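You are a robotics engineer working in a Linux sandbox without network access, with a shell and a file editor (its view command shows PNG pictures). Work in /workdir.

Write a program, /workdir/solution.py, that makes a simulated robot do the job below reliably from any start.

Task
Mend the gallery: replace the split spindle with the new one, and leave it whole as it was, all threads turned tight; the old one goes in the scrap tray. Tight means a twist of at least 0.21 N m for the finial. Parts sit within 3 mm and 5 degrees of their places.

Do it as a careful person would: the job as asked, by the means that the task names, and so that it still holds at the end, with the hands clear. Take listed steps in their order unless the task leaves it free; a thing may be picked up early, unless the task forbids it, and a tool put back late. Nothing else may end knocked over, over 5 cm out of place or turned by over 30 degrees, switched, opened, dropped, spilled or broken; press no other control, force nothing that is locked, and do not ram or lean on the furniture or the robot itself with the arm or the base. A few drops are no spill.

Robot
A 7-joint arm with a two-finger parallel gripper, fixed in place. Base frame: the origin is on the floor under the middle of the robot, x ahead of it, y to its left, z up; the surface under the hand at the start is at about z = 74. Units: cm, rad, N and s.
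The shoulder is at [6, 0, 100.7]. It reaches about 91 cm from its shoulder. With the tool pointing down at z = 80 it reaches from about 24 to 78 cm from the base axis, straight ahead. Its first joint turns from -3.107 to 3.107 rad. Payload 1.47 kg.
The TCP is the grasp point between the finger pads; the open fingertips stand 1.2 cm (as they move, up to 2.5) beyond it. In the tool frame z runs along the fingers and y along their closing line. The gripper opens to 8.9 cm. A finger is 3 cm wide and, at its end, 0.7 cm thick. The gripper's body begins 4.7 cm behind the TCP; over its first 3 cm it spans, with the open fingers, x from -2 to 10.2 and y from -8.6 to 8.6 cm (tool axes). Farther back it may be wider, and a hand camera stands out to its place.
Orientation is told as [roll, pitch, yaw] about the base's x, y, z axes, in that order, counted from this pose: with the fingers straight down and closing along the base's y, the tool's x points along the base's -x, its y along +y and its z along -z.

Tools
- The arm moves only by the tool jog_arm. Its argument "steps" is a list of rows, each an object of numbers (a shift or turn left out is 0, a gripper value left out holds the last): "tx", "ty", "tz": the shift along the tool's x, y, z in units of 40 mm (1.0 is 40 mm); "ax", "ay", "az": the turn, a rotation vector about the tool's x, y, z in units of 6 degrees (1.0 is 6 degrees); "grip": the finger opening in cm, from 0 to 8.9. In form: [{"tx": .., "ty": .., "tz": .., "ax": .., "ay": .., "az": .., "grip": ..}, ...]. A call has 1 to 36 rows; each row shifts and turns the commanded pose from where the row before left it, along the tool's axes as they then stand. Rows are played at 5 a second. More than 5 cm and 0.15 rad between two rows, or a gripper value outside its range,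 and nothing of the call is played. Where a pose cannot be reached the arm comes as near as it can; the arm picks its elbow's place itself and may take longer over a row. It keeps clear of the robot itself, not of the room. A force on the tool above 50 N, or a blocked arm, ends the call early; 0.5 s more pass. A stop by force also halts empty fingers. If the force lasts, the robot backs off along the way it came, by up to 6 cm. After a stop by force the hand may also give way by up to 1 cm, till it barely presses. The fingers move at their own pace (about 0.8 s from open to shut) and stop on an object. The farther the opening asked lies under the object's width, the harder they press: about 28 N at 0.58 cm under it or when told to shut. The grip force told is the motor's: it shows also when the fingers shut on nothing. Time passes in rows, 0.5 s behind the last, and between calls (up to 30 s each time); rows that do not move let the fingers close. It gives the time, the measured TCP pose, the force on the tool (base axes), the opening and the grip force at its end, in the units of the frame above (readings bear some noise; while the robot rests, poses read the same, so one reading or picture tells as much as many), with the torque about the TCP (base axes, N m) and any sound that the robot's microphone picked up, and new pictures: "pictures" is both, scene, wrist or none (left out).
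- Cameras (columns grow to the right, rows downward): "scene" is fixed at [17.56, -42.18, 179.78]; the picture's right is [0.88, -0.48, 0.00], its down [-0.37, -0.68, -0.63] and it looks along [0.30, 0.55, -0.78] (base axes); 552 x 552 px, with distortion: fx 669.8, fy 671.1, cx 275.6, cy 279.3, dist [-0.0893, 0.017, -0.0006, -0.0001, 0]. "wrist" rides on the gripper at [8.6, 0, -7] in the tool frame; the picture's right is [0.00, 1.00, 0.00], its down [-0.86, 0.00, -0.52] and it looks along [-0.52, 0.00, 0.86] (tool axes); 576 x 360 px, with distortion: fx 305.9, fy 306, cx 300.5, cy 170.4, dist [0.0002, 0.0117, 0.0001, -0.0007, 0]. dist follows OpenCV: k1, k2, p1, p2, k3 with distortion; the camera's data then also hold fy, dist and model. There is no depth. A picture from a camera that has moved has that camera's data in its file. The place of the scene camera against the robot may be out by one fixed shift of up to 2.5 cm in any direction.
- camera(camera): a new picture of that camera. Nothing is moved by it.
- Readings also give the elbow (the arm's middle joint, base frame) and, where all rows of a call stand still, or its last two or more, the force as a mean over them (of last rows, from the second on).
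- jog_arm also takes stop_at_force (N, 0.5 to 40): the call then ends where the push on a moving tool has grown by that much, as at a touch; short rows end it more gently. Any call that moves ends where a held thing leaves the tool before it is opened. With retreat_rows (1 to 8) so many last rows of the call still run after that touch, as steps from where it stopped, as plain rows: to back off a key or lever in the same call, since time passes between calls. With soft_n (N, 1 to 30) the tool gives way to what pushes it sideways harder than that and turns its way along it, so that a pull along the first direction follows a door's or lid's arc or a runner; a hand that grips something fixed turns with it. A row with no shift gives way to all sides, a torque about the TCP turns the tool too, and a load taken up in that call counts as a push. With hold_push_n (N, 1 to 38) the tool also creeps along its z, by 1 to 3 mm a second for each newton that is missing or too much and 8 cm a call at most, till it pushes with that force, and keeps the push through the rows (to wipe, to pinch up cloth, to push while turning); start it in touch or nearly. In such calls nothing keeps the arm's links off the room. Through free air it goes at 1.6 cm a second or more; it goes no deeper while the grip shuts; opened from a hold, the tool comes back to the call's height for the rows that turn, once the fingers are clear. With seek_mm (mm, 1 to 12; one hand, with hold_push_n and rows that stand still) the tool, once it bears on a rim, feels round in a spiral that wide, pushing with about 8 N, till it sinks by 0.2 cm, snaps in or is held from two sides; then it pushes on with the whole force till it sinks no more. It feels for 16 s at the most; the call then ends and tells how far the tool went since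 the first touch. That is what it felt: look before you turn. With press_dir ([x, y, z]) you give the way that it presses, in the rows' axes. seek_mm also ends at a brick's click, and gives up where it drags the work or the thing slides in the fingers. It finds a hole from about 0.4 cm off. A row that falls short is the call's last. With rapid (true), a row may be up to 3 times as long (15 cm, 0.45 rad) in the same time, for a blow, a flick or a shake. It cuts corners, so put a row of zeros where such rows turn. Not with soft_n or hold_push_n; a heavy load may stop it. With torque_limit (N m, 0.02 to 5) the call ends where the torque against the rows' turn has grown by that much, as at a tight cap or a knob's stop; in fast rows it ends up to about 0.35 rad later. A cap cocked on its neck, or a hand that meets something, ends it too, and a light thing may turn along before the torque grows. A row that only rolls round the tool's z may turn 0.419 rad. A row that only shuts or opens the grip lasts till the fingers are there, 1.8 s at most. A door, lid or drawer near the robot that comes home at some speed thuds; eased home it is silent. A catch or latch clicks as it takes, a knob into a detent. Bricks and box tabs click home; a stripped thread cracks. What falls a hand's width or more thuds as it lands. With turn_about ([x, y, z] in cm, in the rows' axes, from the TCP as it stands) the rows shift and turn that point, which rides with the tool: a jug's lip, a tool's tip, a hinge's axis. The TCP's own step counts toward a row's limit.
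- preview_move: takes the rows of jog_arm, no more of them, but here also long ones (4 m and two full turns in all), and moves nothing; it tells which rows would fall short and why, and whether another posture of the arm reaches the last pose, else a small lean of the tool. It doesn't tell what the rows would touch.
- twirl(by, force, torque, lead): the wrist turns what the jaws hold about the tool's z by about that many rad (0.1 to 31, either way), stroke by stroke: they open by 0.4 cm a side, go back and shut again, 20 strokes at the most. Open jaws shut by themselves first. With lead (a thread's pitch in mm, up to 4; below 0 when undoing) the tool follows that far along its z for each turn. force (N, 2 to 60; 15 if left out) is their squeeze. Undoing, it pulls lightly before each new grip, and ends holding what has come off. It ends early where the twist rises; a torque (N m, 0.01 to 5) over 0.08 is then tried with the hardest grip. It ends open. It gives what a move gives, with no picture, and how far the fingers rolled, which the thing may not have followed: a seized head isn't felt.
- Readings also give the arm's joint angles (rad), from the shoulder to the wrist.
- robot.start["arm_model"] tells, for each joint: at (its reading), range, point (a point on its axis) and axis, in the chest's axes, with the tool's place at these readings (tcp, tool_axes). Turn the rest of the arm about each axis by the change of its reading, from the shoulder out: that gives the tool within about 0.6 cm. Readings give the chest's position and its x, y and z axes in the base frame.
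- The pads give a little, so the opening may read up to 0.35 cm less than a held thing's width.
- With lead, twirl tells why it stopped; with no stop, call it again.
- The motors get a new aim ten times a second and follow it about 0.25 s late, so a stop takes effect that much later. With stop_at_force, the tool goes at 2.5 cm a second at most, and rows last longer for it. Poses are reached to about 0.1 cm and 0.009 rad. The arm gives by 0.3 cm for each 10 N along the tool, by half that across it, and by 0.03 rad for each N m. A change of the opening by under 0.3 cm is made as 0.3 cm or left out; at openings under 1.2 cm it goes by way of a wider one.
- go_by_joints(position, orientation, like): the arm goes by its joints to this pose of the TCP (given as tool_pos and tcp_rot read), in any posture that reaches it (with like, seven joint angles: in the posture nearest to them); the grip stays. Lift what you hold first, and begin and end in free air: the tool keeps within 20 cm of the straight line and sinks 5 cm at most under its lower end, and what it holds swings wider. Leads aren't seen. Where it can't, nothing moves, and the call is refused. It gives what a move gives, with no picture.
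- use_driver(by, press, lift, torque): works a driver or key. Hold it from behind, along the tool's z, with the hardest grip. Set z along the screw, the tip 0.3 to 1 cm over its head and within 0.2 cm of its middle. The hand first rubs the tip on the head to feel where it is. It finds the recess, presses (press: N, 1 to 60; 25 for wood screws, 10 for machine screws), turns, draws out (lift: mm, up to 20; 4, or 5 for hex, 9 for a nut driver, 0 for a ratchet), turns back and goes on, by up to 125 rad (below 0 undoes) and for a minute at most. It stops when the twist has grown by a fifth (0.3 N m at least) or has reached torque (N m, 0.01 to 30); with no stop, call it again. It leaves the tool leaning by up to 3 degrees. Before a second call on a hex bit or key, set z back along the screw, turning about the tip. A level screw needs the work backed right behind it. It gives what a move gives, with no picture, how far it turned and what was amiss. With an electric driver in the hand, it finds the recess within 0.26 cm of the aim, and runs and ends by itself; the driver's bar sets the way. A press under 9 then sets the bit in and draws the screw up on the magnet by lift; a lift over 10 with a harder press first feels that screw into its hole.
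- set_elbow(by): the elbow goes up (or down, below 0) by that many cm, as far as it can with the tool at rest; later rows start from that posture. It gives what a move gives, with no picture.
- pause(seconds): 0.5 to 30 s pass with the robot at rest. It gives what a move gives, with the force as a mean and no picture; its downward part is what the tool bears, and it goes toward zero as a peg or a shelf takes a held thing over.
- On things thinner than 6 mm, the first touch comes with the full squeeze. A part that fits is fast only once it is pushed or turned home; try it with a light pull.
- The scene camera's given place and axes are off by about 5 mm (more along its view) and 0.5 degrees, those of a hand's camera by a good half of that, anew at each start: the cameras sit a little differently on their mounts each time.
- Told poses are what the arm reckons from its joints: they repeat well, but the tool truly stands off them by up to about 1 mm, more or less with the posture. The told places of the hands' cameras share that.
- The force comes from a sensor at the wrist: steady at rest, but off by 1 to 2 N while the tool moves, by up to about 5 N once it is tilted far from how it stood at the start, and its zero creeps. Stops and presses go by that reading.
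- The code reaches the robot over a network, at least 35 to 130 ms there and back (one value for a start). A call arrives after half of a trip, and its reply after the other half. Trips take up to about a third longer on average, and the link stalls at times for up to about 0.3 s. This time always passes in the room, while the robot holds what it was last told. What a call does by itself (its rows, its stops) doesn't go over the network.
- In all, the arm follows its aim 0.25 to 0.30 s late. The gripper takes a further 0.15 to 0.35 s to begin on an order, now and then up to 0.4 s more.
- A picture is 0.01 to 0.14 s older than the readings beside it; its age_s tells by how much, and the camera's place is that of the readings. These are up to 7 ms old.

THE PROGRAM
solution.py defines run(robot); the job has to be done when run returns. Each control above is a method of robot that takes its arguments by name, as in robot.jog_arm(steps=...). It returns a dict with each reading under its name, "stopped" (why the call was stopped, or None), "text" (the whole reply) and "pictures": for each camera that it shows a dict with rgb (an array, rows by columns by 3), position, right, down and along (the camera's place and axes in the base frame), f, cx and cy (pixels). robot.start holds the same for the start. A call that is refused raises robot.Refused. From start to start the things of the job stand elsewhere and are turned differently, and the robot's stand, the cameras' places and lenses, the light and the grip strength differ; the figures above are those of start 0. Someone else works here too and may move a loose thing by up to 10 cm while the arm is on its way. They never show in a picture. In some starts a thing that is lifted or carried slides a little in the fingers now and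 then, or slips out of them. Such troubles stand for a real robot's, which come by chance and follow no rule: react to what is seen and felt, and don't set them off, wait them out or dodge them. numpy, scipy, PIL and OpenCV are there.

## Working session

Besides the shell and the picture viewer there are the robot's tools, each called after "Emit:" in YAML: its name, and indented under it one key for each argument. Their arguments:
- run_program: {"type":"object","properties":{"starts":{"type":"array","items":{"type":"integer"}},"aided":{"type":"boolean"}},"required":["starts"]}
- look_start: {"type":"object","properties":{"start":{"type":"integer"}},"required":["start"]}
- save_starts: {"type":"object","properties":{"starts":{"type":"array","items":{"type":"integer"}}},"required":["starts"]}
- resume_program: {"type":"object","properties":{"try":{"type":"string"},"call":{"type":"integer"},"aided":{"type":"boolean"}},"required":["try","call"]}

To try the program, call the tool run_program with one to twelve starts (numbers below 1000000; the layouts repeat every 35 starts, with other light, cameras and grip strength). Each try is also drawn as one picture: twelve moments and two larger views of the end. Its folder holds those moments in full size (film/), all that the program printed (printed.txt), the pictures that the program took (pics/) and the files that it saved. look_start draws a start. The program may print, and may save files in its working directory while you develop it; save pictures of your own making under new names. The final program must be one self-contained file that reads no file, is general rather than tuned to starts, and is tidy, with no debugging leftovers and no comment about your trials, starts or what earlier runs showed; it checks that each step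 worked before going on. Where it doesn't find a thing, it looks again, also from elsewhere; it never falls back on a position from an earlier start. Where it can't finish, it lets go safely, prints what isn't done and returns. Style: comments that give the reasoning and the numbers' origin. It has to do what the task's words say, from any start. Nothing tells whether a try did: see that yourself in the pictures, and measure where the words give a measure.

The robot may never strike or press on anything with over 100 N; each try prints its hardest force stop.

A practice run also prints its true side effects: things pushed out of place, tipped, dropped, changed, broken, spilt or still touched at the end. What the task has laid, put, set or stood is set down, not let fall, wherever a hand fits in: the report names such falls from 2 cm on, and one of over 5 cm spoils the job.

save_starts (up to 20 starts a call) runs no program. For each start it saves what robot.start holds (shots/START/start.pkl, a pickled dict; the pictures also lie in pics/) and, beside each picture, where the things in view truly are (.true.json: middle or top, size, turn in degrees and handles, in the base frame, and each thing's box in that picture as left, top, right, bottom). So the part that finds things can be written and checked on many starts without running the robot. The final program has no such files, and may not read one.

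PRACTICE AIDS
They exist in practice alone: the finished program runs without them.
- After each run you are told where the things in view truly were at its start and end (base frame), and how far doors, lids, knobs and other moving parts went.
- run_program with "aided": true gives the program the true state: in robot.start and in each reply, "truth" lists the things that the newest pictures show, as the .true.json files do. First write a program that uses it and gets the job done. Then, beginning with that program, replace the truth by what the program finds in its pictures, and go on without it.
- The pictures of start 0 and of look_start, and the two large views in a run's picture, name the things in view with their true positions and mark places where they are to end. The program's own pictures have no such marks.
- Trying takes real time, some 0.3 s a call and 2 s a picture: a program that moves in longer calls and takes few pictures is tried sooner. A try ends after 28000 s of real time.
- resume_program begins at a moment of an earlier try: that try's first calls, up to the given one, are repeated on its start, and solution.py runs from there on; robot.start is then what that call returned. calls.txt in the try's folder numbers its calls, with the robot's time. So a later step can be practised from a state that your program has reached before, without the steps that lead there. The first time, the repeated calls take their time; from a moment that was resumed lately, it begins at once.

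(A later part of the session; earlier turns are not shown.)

```bash
cd /workdir/dev; cat src/f_job.py
```

```text
# ---------------------------------------------------------------- the job

OVER_PLANK = 2.65     # TCP over a plank's underside: the fingertips end 0.2 above that
TIGHT = 0.21          # N m, as the task asks
SWINGS = np.array([0, 0.4, -0.4, 0.8, -0.8, 1.2, -1.2, 1.6, -1.6, 2.1, -2.1, 2.5, -2.5])   # azimuths to try

# Offsets (along the hand's azimuth, across it) at which to try a socket, the likeliest first. One try
# covers 0.2 by 0.4 cm, and a spindle can tip in the fingers only along the azimuth.
AROUND = sorted([(0.15 * i, 0) for i in range(-7, 8)] + [(0.15 * i, y) for i in range(-2, 3) for y in (-0.3, 0.3)],
                key=lambda offset: abs(offset[0]) + 2 * abs(offset[1]))


def finial_grasp(foot, azimuth, lean):
    """The deeper the grip, the more twist it passes on; the fingertips keep 0.3 over the finial's foot."""
    return hand_at(foot + BALL * UP, azimuth, lean, TIPS + 1.5 * np.tan(lean) - (BALL - 0.3) / np.cos(lean))


class Thread:
    """The hand at work on a finial, with a count of the turns that the finial stands off its seat.
    Beyond the reach of an upright hand, a leaning one swings round the stud in shorter strokes."""

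    def __init__(self, worker, finial, turns):
        self.worker, self.arm, self.seat, self.turns = worker, worker.arm, worker.bench.seat(finial), turns
        self.middle = self.arm.outward(self.seat.p)
        for lean, half in ((0, 2.5), (20, 1.1), (24, 1.05), (28, 1.0), (32, 0.8), (36, 0.6)):
            self.lean, self.least, self.most = rad(lean), self.middle - half, self.middle + half
            if all(self.arm.reaches(self.hand(azimuth, 0) + rise * UP)
                   for azimuth in (self.least, self.middle, self.most) for rise in (0, 3.5)):
                return
        raise Stuck("a finial is out of the arm's reach")

    @property
    def azimuth(self):
        return self.middle + wrap(hand_angles(self.arm.aim)[0] - self.middle)

    def hand(self, azimuth, turns=None):
        rise = PITCH * np.clip(self.turns if turns is None else turns, 0, THREAD_TURNS)
        return finial_grasp(self.seat.p + rise * UP, azimuth, self.lean)

    def swing(self, end, step=None, **options):
        """Swing the hand to this azimuth, along the thread if it grips; False if it was stopped."""
        start, step = self.azimuth, step or (0.13 if self.lean else 0.4)   # just under the limits for a row
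        rate = (self.arm.opening == 0) / (2 * np.pi)
        azimuths = np.linspace(start, end, max(int(np.ceil(abs(end - start) / step)), 1) + 1)
        poses = [self.hand(a, self.turns + rate * (a - start)) for a in azimuths]
        # Only a pure roll may be that long, so a hand that is off the thread first gets a row back to it.
        on_thread = distance(self.arm.aim.p, poses[0].p) < 0.03 and distance(self.arm.aim.R, poses[0].R) < 0.001
        free = self.arm.follow(poses[1:] if on_thread else poses, **options)
        self.turns += rate * (self.azimuth - start)
        return free

    def open_to(self, azimuth):
        self.arm.grip(FINIAL_WIDTH + 1)
        self.swing(azimuth)

    def shut(self):
        self.arm.grip(0)
        self.worker.check_grip()

    def tighten(self):
        """Turn till the pads slip, which they do at about 0.3 N m, and give the twist then measured. It
        swells and falls as they ride over the finial's twelve facets; the finial has borne the peak."""
        turns = self.turns
        for shift in (0.17, 0.34):   # a third of a facet each, for a fresh bite
            self.open_to(self.most - shift)
            self.shut()
            self.swing(self.most - 1.0, 0.1)
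        self.open_to(self.most)
        zero = np.mean([self.arm.rest()[1][2] for _ in range(3)])
        self.shut()
        twists = [0, 0]   # the second highest counts, so that no single reading decides
        while sorted(twists)[-2] < 0.28 and self.azimuth > self.most - 1.1:   # two facets
            self.swing(self.azimuth - 0.025)
            twists.append(self.arm.reading["moment"][2] - zero)
        self.turns = turns - 0.4
        return sorted(twists)[-2]


class Job(Worker):
    """The steps. Each one can be begun again from whatever state a Mishap has left."""

    # -- finding the gallery

    @property
    def across(self):
        """The azimuth across the gallery, away from the robot."""
        return self.bench.gallery.yaw + np.pi / 2

    @property
    def along(self):
        """The azimuth along the gallery, the way that is nearer to outward."""
        gallery = self.bench.gallery
        return gallery.yaw + np.pi * (gallery.R[:, 0] @ heading(self.arm.outward(gallery.p)) < 0)

    def first_views(self):
        """The start's pictures, then views from high up all round."""
        yield from (View(self.robot.start["pictures"][camera], np.zeros(6)) for camera in ("wrist", "scene"))
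        for azimuth in (0, 0.6, -0.6, 1.2, -1.2):
            self.arm.move(hand_at(self.arm.shoulder * [1, 1, 0] + 48 * heading(azimuth) + 114 * UP,
                                  azimuth, LOOK_DOWN))
            yield self.picture()

    def gallery_guesses(self, view, centre, radius):
        capping = Rest((34.8, 4.0, FINIAL_SEAT), np.pi)
        for _, pose in likely_places(view, DARK_WOOD, capping, centre, radius, count=2):
            away = pose.R[:, 1] @ heading(self.arm.outward(pose.p)) > 0
            yield pose if away else pose @ Pose(R=turn(UP * np.pi))

    def find_gallery(self):
        """A part of the gallery fits anywhere along it, so only a look aimed right at it counts."""
        bench, pieces = self.bench, self.bench.assembly()
        for first in self.first_views():
            for guess in self.gallery_guesses(first, np.array([30.0, 0, 74.0]), 90):   # the table is at about 74
                for _ in range(3):
                    view = self.look_at(guess @ (0, -5, 0), 44, guess.yaw + np.pi / 2)
                    poses = [fit([(view, pieces)], pose, ANY_HEIGHT, WOOD, reach=1.5)
                             for pose in self.gallery_guesses(view, guess.p, 35)]
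                    scores = [view.agreement(pieces, pose, WOOD) or 0 for pose in poses]
                    if max(scores, default=0) < 0.5:
                        break
                    aimed, guess = guess, poses[int(np.argmax(scores))]
                    if distance(aimed.p, guess.p) < 6 and distance(aimed.R, guess.R) < 0.2:
                        bench.set_gallery(guess)
                        bench.chart(view)
                        return view
        raise Stuck("the gallery is not to be seen")

    def survey(self):
        """Measure the gallery from several sides. The same fit finds how the wrist camera really sits
        on the hand, as its error turns with the hand while the gallery stays put."""
        bench = self.bench
        self.mount[:] = 0
        self.rise()
        self.arm.unwind()
        views = [self.find_gallery()]
        for place, span, swing, lean in (((24, -4, 0), 38, 0, 31), ((-22, -2, 0), 38, 0, 38), ((0, -1, 9), 24, 0, 31),
                                         ((6, 0, 9), 24, 90, 0), ((-6, 0, 9), 24, -90, 0)):
            views.append(self.look_at(bench.gallery @ place, span, self.across + rad(swing), rad(lean)))
        sights = [(view, bench.assembly()) for view in views]
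        bench.set_gallery(fit(sights, bench.gallery, ANY_HEIGHT, WOOD, calibrate=True))
        if np.median([view.agreement(pieces, bench.gallery, WOOD) or 0 for view, pieces in sights]) < 0.75:
            raise Mishap("the gallery does not look as expected")
        # Pictures from above give the height to some 0.5 cm only, so it is felt on the capping.
        touch = hand_at(bench.gallery @ (0, 0, FINIAL_SEAT), self.along, beyond=TIPS)
        self.go(touch + 2 * UP, 0)
        height = self.sink(touch, 2, past=1.2)
        felt = self.arm.reading["stopped"]
        self.arm.move(touch + 2 * UP)
        if not felt or height > 1.2:
            raise Mishap("the gallery is not where it was seen")
        bench.set_gallery(fit(sights, bench.gallery + height * UP, ON_TABLE, WOOD, calibrate=True))
        for thing in (bench.tray, bench.block):
            if not any([self.spot(view, thing, bench.gallery.p, 55) for view in views[:3]]):
                self.find(thing)

    # -- taking parts off

    def parking_places(self, thing):
        """Places on bare table in front of the gallery, the best first, that leave room for parts to come."""
        bench, booked = self.bench, []
        # Wished place and margin. The planks lie in two lanes with finger room between them; what
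        # could roll keeps well away from the table's edge.
        wishes = {bench.rail: ((6, -10.5, 0), (1.5, 3)), bench.capping: ((6, -18, 0), (1.5, 3)),
                  bench.finials[0]: ((29, -11, 0), (4, 5.5)), bench.finials[1]: ((-17, -11, 0), (4, 5.5))}
        wishes.setdefault(thing, ((-20, -12, 0), (6, 6)))
        for other, (wish, margin) in wishes.items():
            if other is thing or other in bench.fitted:
                places = bench.free_places(other, margin, booked)
                off_wish = np.linalg.norm((bench.gallery.inv() @ places - wish) * [1, 1.5, 1], axis=1)
                # Within 60 cm of the shoulder's axis the hand can take a thing at any lean.
                too_far = np.maximum(np.linalg.norm((places - self.arm.shoulder)[:, :2], axis=1) - 60, 0)
                places = places[np.argsort(off_wish + (1 if other in bench.planks else 4) * too_far)]
                if other is thing:
                    return places[:200]
                booked += [(other, Pose(place, bench.gallery.R)) for place in places[:1]]

    def park(self):
        """Set the held thing down: upright if it can stand and the hand can do that, else on its side
        and across the line from the robot, where the hand can lean in over either end."""
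        thing, outward = self.held, self.arm.outward
        places = self.parking_places(thing)
        if thing in self.bench.planks:
            hands = (self.hand_for(place, self.along) for place in places)
        else:
            hands = (hand for place in places for hand in self.hands_to_lay(place, outward(place) + rad([90, -90])))
        if thing in self.bench.finials:
            hands = itertools.chain((self.hand_for(place, azimuth)
                                     for place in places for azimuth in outward(place) + SWINGS), hands)
        hand = next((hand for hand in hands if self.fits([hand + 0.1 * UP, self.over(hand)], thing.width + 2)), None)
        if hand is None:
            raise Mishap(f"there is no room to put the {thing.name} down")
        self.go(self.over(hand))
        self.set_down(hand)

    def unscrew(self, finial):
        """Ends with the finial in the fingers, clear of its stud."""
        thread = Thread(self, finial, 0.0)
        self.take(finial, lambda: [thread.hand(thread.least)])
        while thread.turns < 2 * THREAD_TURNS:
            thread.swing(thread.most)
            if thread.turns > THREAD_TURNS + 0.2 and self.lift(1.8, force=5):
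                return
            thread.open_to(thread.least)
            thread.shut()
        self.let_go()
        raise Stuck("a finial does not come off its stud")

    def pick_up_plank(self, plank):
        """A plank balances only when held by its middle. Where the fingers have no room there, as close
        to the gallery, or where it stands on its edge, it is first drawn clear."""
        def grasps():
            point = plank.pose @ plank.middle + (OVER_PLANK - PLANK / 2) * UP
            azimuths = sorted(plank.pose.yaw + rad([0, 180]), key=lambda azimuth: abs(wrap(azimuth - self.along)))
            return [hand_at(point, azimuth) for azimuth in azimuths]

        def take():
            self.take(plank, lambda: grasps() if plank.upright else [])

        try:
            take()
        except NoRoom:
            if plank in self.bench.fitted:
                raise
            self.drag(plank, grasps())
            take()
        self.lift(STUD_TOP + 0.8 - self.bench.seats[plank].p[2] if plank in self.bench.fitted else 1.5)

    def remove(self, thing):
        if thing in self.bench.fitted:
            (self.pick_up_plank if thing in self.bench.planks else self.unscrew)(thing)
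            self.park()
        else:
            self.find(thing)

    # -- spindles

    def pick_out_split(self):
        """The split spindle is the weathered, grey one."""
        bench = self.bench
        view = self.look_at(bench.gallery @ (0, -1, 5), 26, self.across, rad(15))
        axis = [[(0, 0, z) for z in np.linspace(3, 7, 12)]]
        greys = [view.at(view.mask(GREY), spindle.pose @ axis).mean() for spindle in bench.spindles]
        if max(greys) < 0.4:
            raise Mishap("no spindle looks split")
        split = bench.split = bench.spindles[int(np.argmax(greys))]
        split.name, split.colour, split.width, split.rests = "split spindle", GREY, 1.56, bench.spare.rests
        bench.seats[bench.spare] = bench.seats[split]

    def pick_up_spindle(self, spindle, leans, leans_lying):
        def grasps():
            collar = spindle.pose @ (0, 0, COLLAR)
            if not spindle.upright:
                return self.grasps_lying(collar, spindle.pose.R[:, 2], leans_lying)
            azimuths = self.arm.outward(collar) + SWINGS[:5] if spindle.holder else [self.across]
            return (hand_at(collar, azimuth, rad(lean)) for lean in leans for azimuth in azimuths)

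        self.take(spindle, grasps)
        self.lift(2.6)   # its foot stands 1.6 deep

    def scrapped(self):
        """Find the tray, and tell whether the split spindle lies in it. That covers some 9 cm2."""
        view = self.find(self.bench.tray)
        x, y = np.mgrid[-5:5:0.25, -7:7:0.25]
        grey = view.at(view.mask(GREY), self.bench.tray.pose @ np.dstack([x, y, np.full(x.shape, 1.2)]))
        return not self.held and grey.sum() * 0.25 ** 2 > 3

    def scrap(self):
        bench, tray = self.bench, self.bench.tray
        if not bench.split:
            self.pick_out_split()
        if not self.scrapped() or bench.split in bench.fitted:
            if not self.held:   # taken leaning back, it can be laid nearly flat
                self.pick_up_spindle(bench.split, (-14, -7, 0, 10, 20), (5, -5, 30, -30, 46))
            hands = self.hands_to_lay(tray.pose @ (0, 0, TRAY_FLOOR), tray.pose.yaw + rad([90, -90, 0, 180]))
            hand = next((hand for hand in hands
                         if self.fits([hand + 0.4 * UP, self.over(hand)], 3.2, bench.split)), None)
            if hand is None:
                raise Mishap("the hand cannot get into the scrap tray")
            self.go(self.over(hand))
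            if not self.stays(tray):
                raise Mishap("the scrap tray is not where it was")
            self.set_down(hand)
            if not self.scrapped():
                raise Mishap("the split spindle does not lie in the scrap tray")
        bench.split.pose = None

    def sound(self, rim, force):
        """The pose at which the held thing meets the rim of its seat, put right for a slide in the
        fingers: the height is felt 0.8 cm to the side, where it cannot go in. That also levels a plank."""
        aside = rim + 0.8 * rim.R[:, 1]
        self.go(self.over(aside, 2.5))
        slid = self.sink(aside, force, past=1.5)
        felt = self.arm.reading["stopped"]
        self.arm.move(aside + (slid + 0.4 if felt else 3) * UP, step=0.5)
        if not felt:
            raise Mishap(f"the {self.held.name} does not meet its seat")
        return rim + slid * UP

    def work_in(self, rim, path, force, depth):
        """From over the rim follow the path, given as shifts from it. If the held thing has then entered,
        it has been drawn to its true place and goes straight down. Gives its height over the seat."""
        self.arm.settle(rim + 0.4 * UP)
        self.arm.follow([rim + shift for shift in path], stop_at_force=force)
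        self.check_grip()
        x, y, z = self.arm.pose.p - rim.p
        return self.sink(rim + (x, y, -depth), 6) if z < path[-1][2] / 2 else depth + z

    def fit_spare(self):
        """The socket takes the spindle only from 0.1 cm off, so it comes down swaying from side to side.
        Swaying along the azimuth as well would tip it in the fingers."""
        arm, spare, depth = self.arm, self.bench.spare, BASE_TOP - SPINDLE_SEAT
        self.pick_up_spindle(spare, range(0, 60, 3), (-38, -32, 5, -5))
        hands = (self.hand_for(self.bench.seat(spare).p, azimuth) for azimuth in self.across + SWINGS[:7] / 2)
        hand = next((hand for hand in hands if self.fits([hand, hand + 3 * UP], 3.2, spare)), None)
        if hand is None:
            raise Mishap("the new spindle has to be gripped another way")
        rim, azimuth = self.sound(hand + depth * UP, 3), hand_angles(hand)[0]
        sway = [0.17 * np.sin(angle) * rim.R[:, 1] + (0.05 - 0.025 * angle) * UP
                for angle in rad(np.arange(1, 33) * 45)] + [-0.7 * UP]
        for x, y in AROUND:
            place = rim + x * heading(azimuth) + y * rim.R[:, 1]
            height = self.work_in(place, sway, 7, depth)
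            if height < depth - 0.5:
                self.let_go()
                if height > 0.2:   # it was askew in the fingers; now it stands, and can be taken straight
                    raise Mishap("the new spindle jams in its socket")
                return
            arm.move(place + 0.4 * UP, step=0.5)
        self.lift(2.5)
        raise Mishap("the new spindle does not go into its socket")

    # -- putting parts on

    def put_on(self, plank):
        """The holes take the studs only from 0.1 cm off, so the plank is stirred in small circles as it
        comes down on them. That finds both from 0.3 cm off, before one end can sink alone."""
        arm, bench = self.arm, self.bench
        depth = STUD_TOP - bench.seats[plank].p[2]
        circles = [0.17 * heading(angle) - 0.02 * angle * UP for angle in rad(np.arange(1, 31) * 36)] + [-0.6 * UP]
        self.pick_up_plank(plank)
        for offset in (0, 0.4, -0.4):
            rim = self.sound(self.hand_for(bench.seat(plank) @ (offset, 0, depth), self.along), 6)
            if self.work_in(rim, circles, 14, depth) < 0.3:
                return self.let_go()
            self.lift(rim.p[2] + 2.5 - arm.aim.p[2])
        raise Mishap(f"the {plank.name} does not go onto the studs")

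    def screw_on(self, finial):
        arm, thread = self.arm, Thread(self, finial, THREAD_TURNS)
        depth = STUD_TOP - FINIAL_SEAT - THREAD_TURNS * PITCH   # how far it slips on before the thread begins

        def grasps():
            if not finial.upright:
                return self.grasps_lying(finial.pose @ (0, 0, BALL), finial.pose.R[:, 2], (52, 46, -35, -28, 5, -5))
            return (finial_grasp(finial.pose.p, azimuth, lean) for lean in (thread.lean, *rad([0, 20, 35, 50]))
                    for azimuth in arm.outward(finial.pose.p) + SWINGS)

        if finial in self.bench.fitted:   # only from the thread's start can the turns be counted
            self.unscrew(finial)
        else:
            self.take(finial, grasps)
            self.lift(1.5)
        if abs(self.held_lean() - thread.lean) > 0.1:
            raise Mishap("the finial has to be gripped another way")
        for offset in (0, 0.6, -0.6):   # the seek finds the stud from 0.4 cm off
            top = thread.seat.p + (STUD_TOP - FINIAL_SEAT) * UP + offset * heading(thread.most)
            rim = self.sound(self.hand_for(top, thread.most), 3)
            arm.settle(rim + 0.4 * UP)
            if self.sink(rim + -depth * UP, 3) > depth / 2:
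                arm.seek()
            if arm.pose.p[2] < rim.p[2] - depth / 2:
                break
            self.lift(rim.p[2] + 2.5 - arm.aim.p[2])
        else:
            raise Mishap("the finial does not go onto its stud")
        self.bench.leave(finial, thread.seat)
        arm.grip(FINIAL_WIDTH + 1.8)   # that lets it stand straight on the stud
        arm.settle(thread.hand(thread.most))
        while thread.turns > -3:
            thread.open_to(thread.most)
            thread.shut()
            free = thread.swing(thread.least, torque_limit=0.15)
            if thread.turns < (-0.05 if free else 0.3) and thread.tighten() > TIGHT + 0.02:   # the reading's noise
                return self.let_go()
        self.let_go()
        raise Mishap("the finial does not get tight")

    def inspect(self):
        """A last look from the front, which also leaves the hand well clear."""
        bench = self.bench
        view = self.look_at(bench.gallery @ (0, 0, 6), 32, self.across, rad(55))
        if (view.agreement(CAPPING, bench.capping.pose, WOOD, bench.known(bench.capping)) or 0) < 0.7:
            raise Mishap("the capping is not seen in its place")
        # The tray or the block may stand behind a finial, so its colour tells; that holds on two thirds of it.
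        for finial in bench.finials:
            top = view.cover([finial]) & ~view.cover([bench.capping])
            if (view.mask(DARK_WOOD) & top).sum() <= top.sum() / 3:
                raise Mishap("a finial is not seen in its place")

    # -- the whole

    def attempt(self, step, *things):
        """Do a step; after a Mishap put down what is held, look again and begin the step anew."""
        for count in range(7):
            try:
                if self.held in self.bench.fitted:
                    self.let_go()
                if self.held and (self.held is not self.bench.split or count > 3):
                    self.park()
                if count > 1 and not self.held:
                    self.review()
                return step(*things)
            except (Mishap, self.robot.Refused) as mishap:
                reason = str(mishap)
                print(f"Mishap: {reason}.")
                if isinstance(mishap, NotSeen):
                    for thing in things:   # it may have fallen onto its studs; the next grip there will tell
                        self.bench.leave(thing, self.bench.seat(thing))
        raise Stuck(reason)

    def withdraw(self):
        """Put down what is held, for want of a better place right below, and rise."""
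        with contextlib.suppress(Mishap, self.robot.Refused):
            if self.held:
                self.park()
        with contextlib.suppress(Mishap, self.robot.Refused):
            if self.held:
                self.sink(Pose(self.bench.on_table(self.arm.aim.p), self.arm.aim.R), 3)
                self.let_go()
        self.rise()

    def do(self):
        bench = self.bench
        steps = [("find the gallery", self.survey),
                 *[(f"take off the {name}", self.remove, thing) for name, thing in (
                     ("first finial", bench.finials[0]), ("second finial", bench.finials[1]),
                     ("capping", bench.capping), ("top rail", bench.rail))],
                 ("put the split spindle in the scrap tray", self.scrap),
                 ("fit the new spindle", self.fit_spare),
                 ("put on the top rail", self.put_on, bench.rail),
                 ("put on the capping", self.put_on, bench.capping),
                 ("screw on the first finial", self.screw_on, bench.finials[0]),
                 ("screw on the second finial", self.screw_on, bench.finials[1]),
                 ("see the gallery whole", self.inspect)]
        for index, (name, step, *things) in enumerate(steps):
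            try:
                self.attempt(step, *things)
            except Stuck as reason:
                self.withdraw()
                # A split spindle that is out but not in the tray is no reason to leave the gallery in pieces.
                goes_on = step == self.scrap and bench.split and bench.split not in bench.fitted
                undone = [name] if goes_on else [later[0] for later in steps[index:]]
                print(f"Not done, as {reason}: {'; '.join(undone)}.")
                if not goes_on:
                    return


def run(robot):
    Job(robot).do()
```

```bash
cd /workdir/dev; cat src/a_geom.py src/b_vision.py; cat build.sh
```

```text
"""Mend the gallery: swap its split spindle for the new one and put it together again.

Two finials screw on studs and hold down a capping and a top rail; the rail holds five spindles in
the base. So the order is: finials off, capping off, rail off, old spindle into the tray, new one in,
and back again. Things are found by fitting their outlines to the wrist camera's pictures, every loose
thing is looked at again just before it is taken, and each step is checked by touch and by sight.

Units are cm, rad, N and N m. Heights within a thing count from its foot.
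"""
import contextlib
import functools
import itertools

import cv2
import numpy as np
from scipy.spatial.transform import Rotation

UP = np.array([0.0, 0.0, 1.0])
rad = np.radians


class Stuck(Exception):
    """The job cannot go on."""


class Mishap(Exception):
    """A step went wrong in a way that looking again and trying again can mend."""


class NotSeen(Mishap):
    """A loose thing was not found anywhere on the table."""


class NoRoom(Mishap):
    """No grasp of a thing is clear of its neighbours."""


# ---------------------------------------------------------------- geometry

class Pose:
    """A place p and axes R; pose @ x carries another pose, or points, out of this frame."""

    def __init__(self, p=(0, 0, 0), R=np.eye(3)):
        self.p, self.R = np.array(p, float), R

    def __matmul__(self, other):
        if isinstance(other, Pose):
            return Pose(self @ other.p, self.R @ other.R)
        return np.asarray(other, float) @ self.R.T + self.p

    def __add__(self, shift):
        return Pose(self.p + shift, self.R)

    def inv(self):
        return Pose(-self.R.T @ self.p, self.R.T)

    @property
    def yaw(self):
        return bearing(self.R[:, 0])


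def turn(vector):
    return Rotation.from_rotvec(vector).as_matrix()


def turn_of(R):
    return Rotation.from_matrix(R).as_rotvec()


def heading(angle):
    return np.array([np.cos(angle), np.sin(angle), 0.0])


def bearing(vector):
    return np.arctan2(vector[1], vector[0])


def wrap(angle):
    return (angle + np.pi) % (2 * np.pi) - np.pi


def distance(a, b):
    return np.linalg.norm(np.subtract(a, b))


def box(length, width, low, high, x=0.0, y=0.0):
    """A box as convex pieces. Long ones are cut up, since an end may lie behind the camera."""
    cuts = np.linspace(x - length / 2, x + length / 2, 2 + int(length // 12))
    return [np.array(list(itertools.product(ends, (y - width / 2, y + width / 2), (low, high))))
            for ends in zip(cuts, cuts[1:])]


def turned(*rings, x=0.0):
    """One convex piece of lathe work, from its (height, radius) rings."""
    angles = np.linspace(0, 2 * np.pi, 24, endpoint=False)
    return [np.array([(x + r * np.cos(a), r * np.sin(a), z) for z, r in rings for a in angles])]


# ---------------------------------------------------------------- the parts
# Sizes were measured in the wrist camera's pictures. The gallery's frame lies on the table under
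# its middle, with x along it and y pointing away from the robot.

STUD_X, STUD_TOP = 15.0, 11.0
SOCKET_XS = (-10.0, -5.0, 0.0, 5.0, 10.0)
SPINDLE_SEAT, BASE_TOP, RAIL_SEAT, CAPPING_SEAT, FINIAL_SEAT = 0.6, 2.2, 7.4, 8.6, 9.8
SPARE_SEAT = 0.8                 # of the new spindle in its block
PLANK = 1.2                      # thickness of rail and capping
BALL, FINIAL_WIDTH = 2.5, 2.73   # height and width of the finial's widest part
COLLAR = 6.7                     # height of the spindle's upper collar, where it is gripped
PITCH, THREAD_TURNS = 0.1, 6.0   # M6; turns from the thread's start to the seat

BASE = box(35.6, 7.2, 0, BASE_TOP) + [
    piece for side in (-1, 1) for piece in
    box(4.6, 4.4, 0, 3.1, side * 18.25)                        # clamp
    + box(2.4, 2.4, BASE_TOP, RAIL_SEAT, side * STUD_X)        # post
    + turned((RAIL_SEAT, 0.3), (STUD_TOP, 0.3), x=side * STUD_X)]
RAIL = box(33.6, 3.0, 0, PLANK)
CAPPING = box(34.8, 4.0, 0, PLANK)
FINIAL = (turned((0, 1.18), (0.35, 1.18), (0.75, 0.85)) + turned((0.75, 0.85), (1.05, 0.85))
          + turned((1.05, 0.85), (1.3, 1.3), (2.0, 1.41), (2.5, 1.41), (3.1, 1.25), (3.6, 0.85), (3.95, 0.1)))
SPINDLE = (turned((0, 0.3), (0.15, 0.4), (1.6, 0.4)) + turned((1.6, 0.78), (2.3, 0.78))
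           + turned((2.3, 0.6), (3.1, 0.82), (3.5, 0.88), (4.1, 0.82), (5.6, 0.55))
           + turned((5.6, 0.62), (6.1, 0.78), (6.8, 0.78)) + turned((6.8, 0.42), (7.3, 0.42), (7.8, 0.22)))
BLOCK = box(6.0, 6.0, 0, 2.4)
TRAY_FLOOR = 0.4
TRAY = box(10.6, 14.6, 0, TRAY_FLOOR) + [
    piece for side in (-1, 1) for piece in
    box(0.3, 14.2, 0, 3.5, x=side * 5.3) + box(10.2, 0.3, 0, 3.5, y=side * 7.3)]

# Colours, as bounds (least red, least blue, most blue) on log(R/G) and log(B/G) less the table's
# own values, which takes out the light and the camera's cast. Measured: dark wood (0.57, -0.07),
# oak (0.48, -0.25), tray (0.41, -0.88), the weathered spindle (0.25, 0.15).
WOOD = (0.32, -0.55, 0.15)
DARK_WOOD = (0.42, -0.16, 0.12)
YELLOW = (0.25, -9.0, -0.5)
GREY = (0.15, 0.04, 0.35)


class Thing:
    """A rigid part: its shape and colour, the ways it can rest, and where it was last seen."""

    def __init__(self, name, pieces, colour=WOOD, width=None, rests=()):
        self.name, self.pieces, self.colour, self.width, self.rests = name, pieces, colour, width, rests
        self.pose = None
        self.holder = None   # the loose thing that it stands in

    @property
    def middle(self):
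        corners = np.vstack(self.pieces)
        return (corners.min(0) + corners.max(0)) / 2

    @property
    def upright(self):
        return self.pose.R[2, 2] > np.cos(rad(20))


class Rest:
    """A way to rest on the table: a patch (length, width, height) of the thing's colour as seen from
    above, the thing's pose under that patch's middle, and the turn after which it looks the same."""

    def __init__(self, patch, period, pose=Pose()):
        self.patch, self.period, self.pose = patch, period, pose


def flat_or_on_edge(length, width):
    """The rests of a plank. Its holes go right through, so either face may be up."""
    return [Rest((length, width, PLANK), np.pi),
            Rest((length, PLANK + 0.4, width), np.pi, Pose((0, PLANK / 2, width / 2), turn([np.pi / 2, 0, 0])))]


def lying(length, width, foot_radius, slope):
    """The rest of a turned part on its side, its axis rising by slope from the foot."""
    pose = Pose((-length / 2, 0, foot_radius), turn([0, np.pi / 2 - slope, 0]))
    return Rest((length, width, foot_radius), 2 * np.pi, pose)


# ---------------------------------------------------------------- sight

class View:
    """One picture, undistorted and sorted by colour. mount is the camera's shift and turn against
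    its told pose; the wrist camera's views share one, which the gallery's fit fills in."""

    def __init__(self, picture, mount):
        self.K = np.array([[picture["f"], 0, picture["cx"]],
                           [0, picture.get("fy", picture["f"]), picture["cy"]], [0, 0, 1.0]])
        rgb = cv2.undistort(np.asarray(picture["rgb"], np.float32), self.K,
                            np.array(picture.get("dist", [0] * 5), float))
        axes = np.column_stack([picture["right"], picture["down"], picture["along"]])
        self.told, self.mount = Pose(picture["position"], turn(turn_of(axes))), mount
        logs = np.log(cv2.GaussianBlur(rgb, (0, 0), 0.8) + 4)
        red, blue, light = logs[..., 0] - logs[..., 1], logs[..., 2] - logs[..., 1], logs[..., 1]
        green = (red < -0.08) & (blue < -0.03) & (light > 3.6)
        table = [np.median(x[green]) for x in (red, blue, light)] if green.any() else (-0.2, -0.23, 4.7)
        self.red, self.blue, self.light = red - table[0], blue - table[1], light - table[2]
        self.table = (self.red < 0.12) & (abs(self.blue) < 0.2) & (self.light > -1.4)
        # Zero on the table, lit or shaded, and linear in the pixels: its slope marks an edge fairly.
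        self.excess = rgb[..., 0] - np.exp(table[0]) * rgb[..., 1]

    @property
    def camera(self):
        return self.told @ Pose(self.mount[:3], turn(self.mount[3:]))

    def project(self, points):
        """Pixels of points in the base frame, and the points in the camera's frame."""
        seen = self.camera.inv() @ points
        return (seen @ self.K.T)[..., :2] / np.maximum(seen[..., 2:], 1e-3), seen

    def mask(self, colour):
        # The fingers are as grey as the split spindle, but much darker.
        floor = -0.9 if colour == GREY else -9
        return (self.red > colour[0]) & (self.blue > colour[1]) & (self.blue < colour[2]) & (self.light > floor)

    def at(self, image, points):
        """The image's values where these points (rows by columns by 3) show; 0 outside it."""
        return sample(image, self.project(points)[0])

    def hulls(self, pieces, pose):
        """For each piece in front of the camera, its outline's corners: points, pixels and depths."""
        for piece in pieces:
            points = pose @ piece
            pixels, seen = self.project(points)
            if seen[:, 2].min() > 1:
                corners = cv2.convexHull(pixels.astype(np.float32), returnPoints=False)[:, 0]
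                yield points[corners], pixels[corners], seen[corners, 2]

    def cover(self, things, grow=0):
        """The pixels that these things fill."""
        image = np.zeros(self.red.shape, np.uint8)
        for thing in things:
            for _, pixels, _ in self.hulls(thing.pieces, thing.pose):
                fill(image, pixels)
        return cv2.dilate(image, np.ones((2 * grow + 1,) * 2, np.uint8)) > 0

    def outline(self, pieces, pose):
        """Points every 3 pixels along a shape's outline, with their outward directions in the picture."""
        image = np.zeros(self.red.shape, np.uint8)
        found, normals = [np.zeros((0, 3))], [np.zeros((0, 2))]
        for points, pixels, depth in self.hulls(pieces, pose):
            fill(image, pixels)
            sides = np.roll(pixels, -1, 0) - pixels
            lengths = np.linalg.norm(sides, axis=1) + 1e-9
            run = np.r_[0, np.cumsum(lengths)]
            stations = np.arange(1.5, run[-1], 3.0)
            a = np.searchsorted(run, stations) - 1
            b = (a + 1) % len(points)
            share = (stations - run[a]) / lengths[a]
            share = share / depth[b] / ((1 - share) / depth[a] + share / depth[b])   # undo the perspective
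            found.append(points[a] + share[:, None] * (points[b] - points[a]))
            normals.append(sides[a, ::-1] * [1, -1] / lengths[a, None])
        points, normals = np.vstack(found), np.vstack(normals)
        pixels = self.project(points)[0]
        keep = np.all((pixels > 8) & (pixels < np.array(image.shape[::-1]) - 9), axis=1)
        points, normals, pixels = points[keep], normals[keep], pixels[keep]
        keep = across(image, pixels, normals, [1.8, 3.5]).max(1) < 0.3   # not inside another piece
        return points[keep], normals[keep]

    def edges(self, pixels, normals, reach, colour):
        """How far out along each normal the colour gives way to the table, and whether it does."""
        steps = np.arange(-reach - 3, reach + 3.1, 0.5)
        inside, outside, excess = (across(image, pixels, normals, steps)
                                   for image in (self.mask(colour), self.table, self.excess))
        middles = steps[6:-6]
        strength = np.maximum(excess[:, 4:-8] - excess[:, 8:-4], 0) * np.exp(-0.5 * (middles / reach) ** 2)
        strength *= (inside[:, 1:-11] > 0.5) & (outside[:, 11:-1] > 0.5)
        best = strength.argmax(1)
        window = np.take_along_axis(excess, best[:, None] + np.arange(1, 12), 1)
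        slope = np.maximum(window[:, :-2] - window[:, 2:], 0) ** 2 + 1e-9
        return middles[best] + slope @ np.arange(-2, 2.1, 0.5) / slope.sum(1), strength.max(1) > 0

    def agreement(self, pieces, pose, colour, others=()):
        """The share of a shape's outline that the picture bears out, among the part that it can
        judge; None where that is too little, as when the shape is hidden or out of view."""
        points, normals = self.outline(pieces, pose)
        pixels = self.project(points)[0]
        offset, found = self.edges(pixels, normals, 4, colour)
        good = found & (abs(offset) < 2)   # a side in deep shade can pass for table
        empty = across(self.table, pixels, normals, [-3])[:, 0] > 0.5
        spilt = across(self.mask(colour) & ~self.cover(others, 3), pixels, normals, [3])[:, 0] > 0.5
        judged = good | empty | spilt | found
        return good.sum() / judged.sum() if judged.sum() > max(12, 0.3 * len(points)) else None


def fill(image, corners):
    cv2.fillConvexPoly(image, np.round(corners * 8).astype(np.int32), 1, shift=3)


def sample(image, pixels):
    if not pixels.size:
        return np.zeros(pixels.shape[:2])
    pixels = np.clip(pixels, -9, 9999).astype(np.float32)
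    return cv2.remap(image.astype(np.float32), pixels[..., 0], pixels[..., 1], cv2.INTER_LINEAR)


def across(image, pixels, normals, steps):
    return sample(image, pixels[:, None] + normals[:, None] * np.array(steps, float)[:, None])


# Freedoms of a fit: rows of (shift, turn) in the base frame, each as long as it is likely to be off.
ON_TABLE = np.diag([1, 1, 0, 0, 0, 0.2])[[0, 1, 5]]
ANY_HEIGHT = np.diag([1, 1, 1, 0, 0, 0.2])[[0, 1, 2, 5]]
MOUNT_DOUBT = np.array([0.3] * 3 + [rad(0.3)] * 3)   # as the robot's description gives it


def fit(sights, pose, freedoms, colour, reach=0.8, calibrate=False):
    """Move a pose till the outline lies on the edges in all (view, pieces) pairs: Gauss-Newton with
    a search band that narrows from reach (cm). With calibrate, the views' mount is fitted too."""
    mount = sights[0][0].mount
    n = len(freedoms)
    gone = np.zeros(n)
    for band in reach * np.array([1, 1, 0.6, 0.4, 0.2, 0, 0]):
        # An edge point counts as good to 2 pixels only, as its neighbours err along with it.
        lhs, rhs = 4 * np.eye(n + 6), -4 * np.r_[gone, mount / MOUNT_DOUBT * calibrate]
        for view, pieces in sights:
            points, normals = view.outline(pieces, pose)
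            if not len(points):
                continue
            pixels, seen = view.project(points)
            width = int(np.clip(band * view.K[0, 0] / np.median(seen[:, 2]), 3, 30))
            offset, found = view.edges(pixels, normals, width, colour)
            pull = np.column_stack([normals * np.diag(view.K)[:2],
                                    -np.sum(normals * (pixels - view.K[:2, 2]), 1)]) / seen[:, 2:]
            outer = pull @ view.camera.R.T
            slopes = np.hstack([np.hstack([outer, np.cross(points - pose.p, outer)]) @ freedoms.T,
                                -np.hstack([pull, np.cross(seen, pull)]) * MOUNT_DOUBT * calibrate])
            weight = found / (1 + (4 * offset / width) ** 2)
            lhs += slopes.T @ (slopes * weight[:, None])
            rhs += slopes.T @ (offset * weight)
        step = np.linalg.solve(lhs, rhs)
        gone += step[:n]
        twist = step[:n] @ freedoms
        pose = Pose(pose.p + twist[:3], turn(twist[3:]) @ pose.R)
        mount += step[n:] * MOUNT_DOUBT
    return pose


def likely_places(view, colour, rest, centre, radius, others=(), count=3):
    """The poses within radius of centre (on the table) where the picture best shows the rest's patch
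    in this colour with bare table round it, as (score, pose); 2 is a perfect score."""
    length, width, height = rest.patch
    cell = 0.5 if length > 5 and width > 2.5 else 0.25
    line = np.arange(-radius, radius, cell)
    grid = np.dstack([*np.meshgrid(line, line), np.full((len(line),) * 2, height)]) + centre
    image = view.at((view.mask(colour).astype(float) - view.table) * ~view.cover(others, 2), grid)
    half = int((np.hypot(length, width) / 2 + 2) / cell)
    x, y = np.mgrid[-half:half + 1, -half:half + 1][::-1] * cell
    yaws = np.arange(0, rest.period, min(1.2 / length, 0.2))
    scores = []
    for yaw in yaws:
        out = np.maximum(abs(x * np.cos(yaw) + y * np.sin(yaw)) - length / 2,
                         abs(y * np.cos(yaw) - x * np.sin(yaw)) - width / 2)
        patch, ring = out < 0, (out > 0.5) & (out < 1.7)
        scores.append(cv2.filter2D(image, -1, patch / patch.sum() - ring / ring.sum(),
                                   borderType=cv2.BORDER_CONSTANT))
    best, which = np.max(scores, 0), np.argmax(scores, 0)
    places = []
    for _ in range(count):
        cell_at = np.unravel_index(best.argmax(), best.shape)
        if best[cell_at] < 0.6:
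            break
        flips = (0, np.pi) if rest.period > np.pi else (0,)   # a patch does not tell head from foot
        places += [(best[cell_at], Pose(grid[cell_at] - height * UP, turn(UP * (yaws[which[cell_at]] + flip)))
                    @ rest.pose) for flip in flips]
        best[np.linalg.norm(grid - grid[cell_at], axis=2) < max(width, length / 2)] = 0
    return places
#!/bin/bash
# build.sh [debug]: joins the parts into /workdir/solution.py
cd /workdir/dev
cat src/*.py > /workdir/solution.py
for f in "$@"; do cat $f.py >> /workdir/solution.py; done
python3 -c "import ast;ast.parse(open('/workdir/solution.py').read())" && wc -l /workdir/solution.py
```

```bash
cd /workdir; sed -n 1,3p runs/047_start97/calls.txt | cut -c1-300; sed -n 185,228p runs/047_start97/calls.txt | cut -c1-220; ls dev; ls shots | tr '\n' ' '
```

```text
1 0.8 s jog_arm
2 4.0 s go_by_joints
3 7.9 s jog_arm
185 408.6 s camera
186 411.6 s jog_arm
187 413.2 s jog_arm
188 414.4 s jog_arm
189 415.9 s jog_arm
190 417.1 s jog_arm
191 417.8 s jog_arm
192 419.6 s jog_arm
193 420.8 s jog_arm
194 422.7 s jog_arm
195 425.1 s jog_arm
196 428.9 s jog_arm
197 431.1 s jog_arm
198 433.8 s jog_arm
199 434.9 s jog_arm
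200 436.1 s jog_arm
201 438.6 s jog_arm
202 440.2 s jog_arm
203 442.1 s jog_arm
204 442.9 s jog_arm
205 444.1 s jog_arm
206 444.9 s jog_arm
207 446.8 s jog_arm
208 448.0 s jog_arm
209 449.7 s jog_arm
210 452.7 s jog_arm
211 454.2 s jog_arm
212 455.1 s jog_arm
213 456.3 s jog_arm
214 457.1 s jog_arm
215 458.3 s jog_arm
216 459.0 s jog_arm
217 461.0 s jog_arm
218 462.2 s jog_arm
219 463.6 s jog_arm
220 466.5 s jog_arm
221 470.0 s jog_arm
222 472.3 s jog_arm
223 475.2 s jog_arm
224 476.4 s jog_arm
225 477.5 s jog_arm
226 481.9 s jog_arm
227 483.1 s jog_arm
228 483.2 s camera
aided.py
build.sh
col.py
debug.py
dims.py
dims2.py
e1.py
e2.py
e3.py
e4.py
e5.py
e6.py
e7.py
exp1.py
exp2.py
exp3.py
exp4.py
exp_head.py
grip_ov.py
mont.py
off.py
src
src_022
src_027
src_034
src_043
summ.py
t_coarse.py
topdown.py
vis.py
vm.py
xlib.py
0 1 10 1000 1001 1002 1003 1004 1005 1006 1007 1008 1009 1010 1011 1012 1013 1014 1015 1016 1017 1018 1019 11 12 13 14 15 16 17 18 19 2 20 21 22 23 24 25 26 27 28 29 3 30 31 32 33 34 35 36 37 38 39 4 5 6 7 8 9 
```

```bash
cd /workdir; python3 -c "
from PIL import Image
ims=[Image.open(f'runs/047_start97/pics/{n}_wrist.png') for n in ('207','213','219','223','485','488')]
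W=Image.new('RGB',(576*2,360*3))
for i,m in enumerate(ims): W.paste(m,((i%2)*576,(i//2)*360))
W.save('dev/m97.png')
"; cat dev/debug.py; cat dev/off.py | head -60
```

```text
# ================= development logging only =================
import pickle, traceback, time as _time
np.set_printoptions(precision=2, suppress=True, linewidth=200)
_LOG = open('log.txt', 'w')
def _log(*a, show=False):
    s = ' '.join(f'{x:.3f}' if isinstance(x, float) else str(x) for x in a)
    _LOG.write(s + '\n'); _LOG.flush()
    if show: print(s)
class _Spy:
    def __init__(s, robot):
        s.rb = robot; s.start = robot.start; s.Refused = robot.Refused; s.job = None; s.n = 0; s.k = 0
        s.truth = robot.start.get('truth', []); s.t = 0; s.last = None; s.seen = {}
    def __getattr__(s, name):
        f = getattr(s.rb, name)
        def call(**k):
            r = f(**k); s.n += 1; s.truth = r.get('truth', []); j = s.job
            if 't' in r:
                s.t = r['t']
                extra = [l[:200] for l in r['text'].split('\n') if l.split(':')[0] not in ('t','tool_pos','tcp_rot','ft_force','moment','finger_gap','grip_force','joint angles','elbow','chest position','chest axes','pictures','mean force') and not l.startswith('joints allow')]
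                _log(f'  #{s.n}', name, len(k.get('steps', [])), {a: b for a, b in k.items() if a not in ('steps', 'pictures', 'position', 'orientation', 'like')} or '', r['t'], r['tool_pos'], 'F', r['ft_force'], 'M', r['moment'], 'gap', r['finger_gap'], r['grip_force'], 'q', np.round(r['joint angles'], 1).tolist(), extra or '')
                extra = [e for e in extra if 'stops so far' not in e]
                if extra and not any('changed by as much' in e or 'torque grew' in e or 'it sank' in e for e in extra): _log('TEXT', s.n, r['t'], extra, show=True)
                s.watch(Pose(r['tool_pos'], Rotation.from_euler('xyz', r['tcp_rot']).as_matrix() @ FINGERS_DOWN))
            if name == 'camera':
                tag = '_'.join(x.name for x in traceback.extract_stack()[:-1] if x.name not in ('run', 'do', 'picture', 'call', 'wrapped', '<module>', 'look_at', '<lambda>', 'main', 'attempt', '_run_module_as_main', '_run_code', 'run_path', '_run_module_code'))[-40:]
                pickle.dump(dict(tag=tag, n=s.n, pic=r['pictures'][k['camera']], truth=s.truth, mount=j.mount.copy(), tool=(j.arm.pose.p, j.arm.pose.R), gap=j.arm.gap,
                                 held=j.held and j.held.name, hold=j.held and (j.hold.p, j.hold.R), things=[(t.name, t.pose and (t.pose.p, t.pose.R)) for t in j.bench.things]), open(f'v{s.k:03d}_{tag}.pkl', 'wb'))
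                _log(f'  #{s.n} picture v{s.k:03d}_{tag}'); s.k += 1
                s.watch(j.arm.pose)
            return r
        return call
    def near(s, name, p):
        names = {'new spindle': 'spindle'}
        c = [t for t in s.truth if t['name'] == names.get(name, name) and 'centre' in t]
        return min(c, key=lambda t: distance(t['centre'], p)) if c else None
    def watch(s, tool):
        j = s.job
        if j.held:
            mid = np.vstack(j.held.pieces); mid = (mid.min(0) + mid.max(0)) / 2
            t = s.near(j.held.name, tool @ (j.hold @ mid))
            if t:
                e = tool.inv() @ t['centre'] - j.hold @ mid; tilt = np.degrees(np.arccos(np.clip((tool @ j.hold).R[2, 2], -1, 1)))
                now = np.r_[e, (t['tilt'] - tilt) / 12]
                if s.last is None or abs(now - s.last).max() > 0.2:
                    _log('HAND', s.n, s.t, j.held.name, 'off', e, 'tilt', t['tilt'], round(tilt), show=False); s.last = now
        else: s.last = None
        for t in s.truth:
            if t['name'] in ('spindle block', 'scrap tray') and 'centre' in t:
                old = s.seen.get(t['name'])
                if old and distance(old, t['centre']) > 0.4: _log('MOVED', s.n, s.t, t['name'], old, t['centre'], t['yaw'], show=True)
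                s.seen[t['name']] = t['centre']
def _wrap(cls, name, after=None):
    f = getattr(cls, name)
    def wrapped(self, *a, **k):
        _log('>', name, *[x.name for x in a if isinstance(x, Thing)], self.robot.n, self.robot.t)
        r = f(self, *a, **k)
        if after: after(self, r, *a, **k)
        return r
    setattr(cls, name, wrapped)
def _spotted(self, ok, view, thing, *a, **k):
    if not ok: return _log('SPOT', thing.name, 'not seen')
    mid = np.vstack(thing.pieces); mid = thing.pose @ ((mid.min(0) + mid.max(0)) / 2); t = self.robot.near(thing.name, mid)
    e = mid - t['centre'] if t else np.zeros(3)
    _log('SPOT', thing.name, mid, 'err', e if t else None, 'yaw', round(np.degrees(thing.pose.yaw), 1), t and (t['yaw'], t['tilt']), 'agree', view.agreement(thing.pieces, thing.pose, thing.colour, self.bench.known(thing)), show=False)
def _truth_held(j):
    t = j.held and j.robot.near(j.held.name, j.arm.pose.p)
    return t and (t['centre'], t['yaw'], t['tilt'])
def _surveyed(self, r):
    g = self.bench.gallery
    _log('GALLERY', g.p, round(np.degrees(g.yaw), 2), 'mount', self.mount[:3], np.degrees(self.mount[3:]))
def _minit(self, text):
    Exception.__init__(self, text); spy = _SPY[0]; j = spy.job
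    _log('MISHAP', spy.n, spy.t, text, j.arm.pose.p)
    _log('TRUTH', [(t['name'], t['centre'], t['yaw'], t['tilt']) for t in spy.truth if t['name'] in ('finial', 'capping', 'top rail', 'spindle', 'split spindle') and 'centre' in t])
Mishap.__init__ = _minit
_SPY = []
_wrap(Worker, 'spot', _spotted)
_wrap(Worker, 'sink', lambda self, r, *a, **k: _log('SINK', float(r), _truth_held(self)))
_wrap(Job, 'sound', lambda self, r, rim, force: _log('SOUND', float(r.p[2] - rim.p[2])))
_wrap(Job, 'survey', _surveyed)
_wrap(Job, 'work_in', lambda self, r, *a: _log('WORKIN', float(r), _truth_held(self)))
_wrap(Worker, 'drag', lambda self, r, *a: _log('DRAG', self.arm.pose.p, a[0].pose.p))
_unwind = Arm.unwind
def _unwind2(self):
    _log('UNWIND', self.robot.job.held and self.robot.job.held.name); _unwind(self)
Arm.unwind = _unwind2
# simulated slips: start // 1000 picks (thing, how many carries of it before, cm carried level)
import os as _os
_PLANS = {1: ('finial', 0, 7), 2: ('split spindle', 0, 9), 3: ('new spindle', 0, 4), 4: ('capping', 0, 3), 5: ('top rail', 1, 7),
          6: ('finial', 2, 5), 7: ('finial', 1, 2.5), 8: ('capping', 1, 14), 9: ('new spindle', 0, 15), 10: ('top rail', 0, 5), 11: ('split spindle', 0, 3)}
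try: _PLAN = _PLANS.get(int(_os.getcwd().split('start')[-1]) // 1000 - 100)
except ValueError: _PLAN = None
_CARRIES = [0]
_follow = Arm.follow
def _follow2(self, poses, grip=None, **k):
    j = self.robot.job
    if _PLAN and j.held and j.held.name == _PLAN[0] and traceback.extract_stack()[-2].name == 'go' and distance(poses[-1].p[:2], self.aim.p[:2]) > 6:
        _CARRIES[0] += 1
        if _CARRIES[0] == _PLAN[1] + 1:
            n = next((i for i, p in enumerate(poses) if distance(p.p[:2], self.aim.p[:2]) >= _PLAN[2]), len(poses) - 1)
            _follow(self, poses[:n + 1])
            self.robot.jog_arm(steps=[{'grip': j.held.width + 1.0}], pictures='none')
            self.reading = self.robot.jog_arm(steps=[{'grip': 0}], pictures='none')
            _log('DROP', j.held.name, self.pose.p, show=True)
            return False
    return _follow(self, poses, grip, **k)
Arm.follow = _follow2
_wrap(Job, 'scrapped', lambda self, r: _log('SCRAPPED', r))
_wrap(Worker, 'take', lambda self, r, *a: _log('GRIPPED', self.held.name, round(np.degrees(self.held_lean())), _truth_held(self)))
_seek = Arm.seek
def _seek2(self):
    p, t = self.pose.p, self.reading['t']; r = _seek(self); _log('SEEK', 'sank' in (self.reading['stopped'] or ''), self.pose.p - p, round(self.reading['t'] - t), _truth_held(self.robot.job)); return r
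Arm.seek = _seek2
_tighten = Thread.tighten
def _tighten2(self):
    turns = self.turns; y0 = _truth_held(self.worker); r = _tighten(self); y1 = _truth_held(self.worker)
    _log('TWIST', float(r), float(turns), y0 and y0[1], y1 and y1[1]); return r
Thread.tighten = _tighten2
for _n in ('unscrew', 'park', 'remove', 'scrap', 'fit_spare', 'put_on', 'screw_on', 'inspect'): _wrap(Job, _n)
for _n in ('find', 'let_go', 'lift', 'review'): _wrap(Worker, _n)
_init = Worker.__init__
def _init2(self, robot):
    _init(self, robot); robot.job = self
Worker.__init__ = _init2
_run = run
def run(robot):
    spy = _Spy(robot); _SPY.append(spy); import os; _log('CWD', os.getcwd())
    try: _run(spy)
    except Exception as e:
        _log(traceback.format_exc()); print('FAILED', spy.n, spy.t, repr(e), [x.name for x in traceback.extract_tb(e.__traceback__)][-5:])
        try: spy.camera(camera='wrist'); spy.camera(camera='scene')
        except Exception: pass
    _log('cpu', round(_time.process_time()))
import sys, pickle, glob
sys.path.insert(0, '/workdir')
from solution import *
np.set_printoptions(precision=2, suppress=True, linewidth=200)
def load(f):
    if '*' in f: f = sorted(glob.glob(f))[0]
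    d = pickle.load(open(f, 'rb')); b = Bench()
    for t, (n, p) in zip(b.things, d['things']):
        t.pose = p and Pose(*p)
    b.gallery = b.base.pose
    return d, View(d['pic'], d['mount'].copy()), b
def rgb_of(d, v):
    return cv2.undistort(np.asarray(d['pic']['rgb'], np.uint8), v.K, np.array(d['pic'].get('dist', [0] * 5), float))[..., ::-1].copy()
def overlay(d, v, pieces, pose, colour, S=2, im=None):
    if im is None: im = cv2.resize(rgb_of(d, v), None, fx=S, fy=S, interpolation=cv2.INTER_CUBIC)
    pts, nrm = v.outline(pieces, pose); px = v.project(pts)[0]
    off, found = v.edges(px, nrm, 3, colour)
    for p, o, f in zip(px, off, found):
        cv2.circle(im, tuple(np.round((p + 0.5) * S - 0.5).astype(int)), 1, (0, 255, 0) if f and abs(o) < 1.3 else (0, 255, 255) if f else (0, 0, 255), -1)
    return im
```

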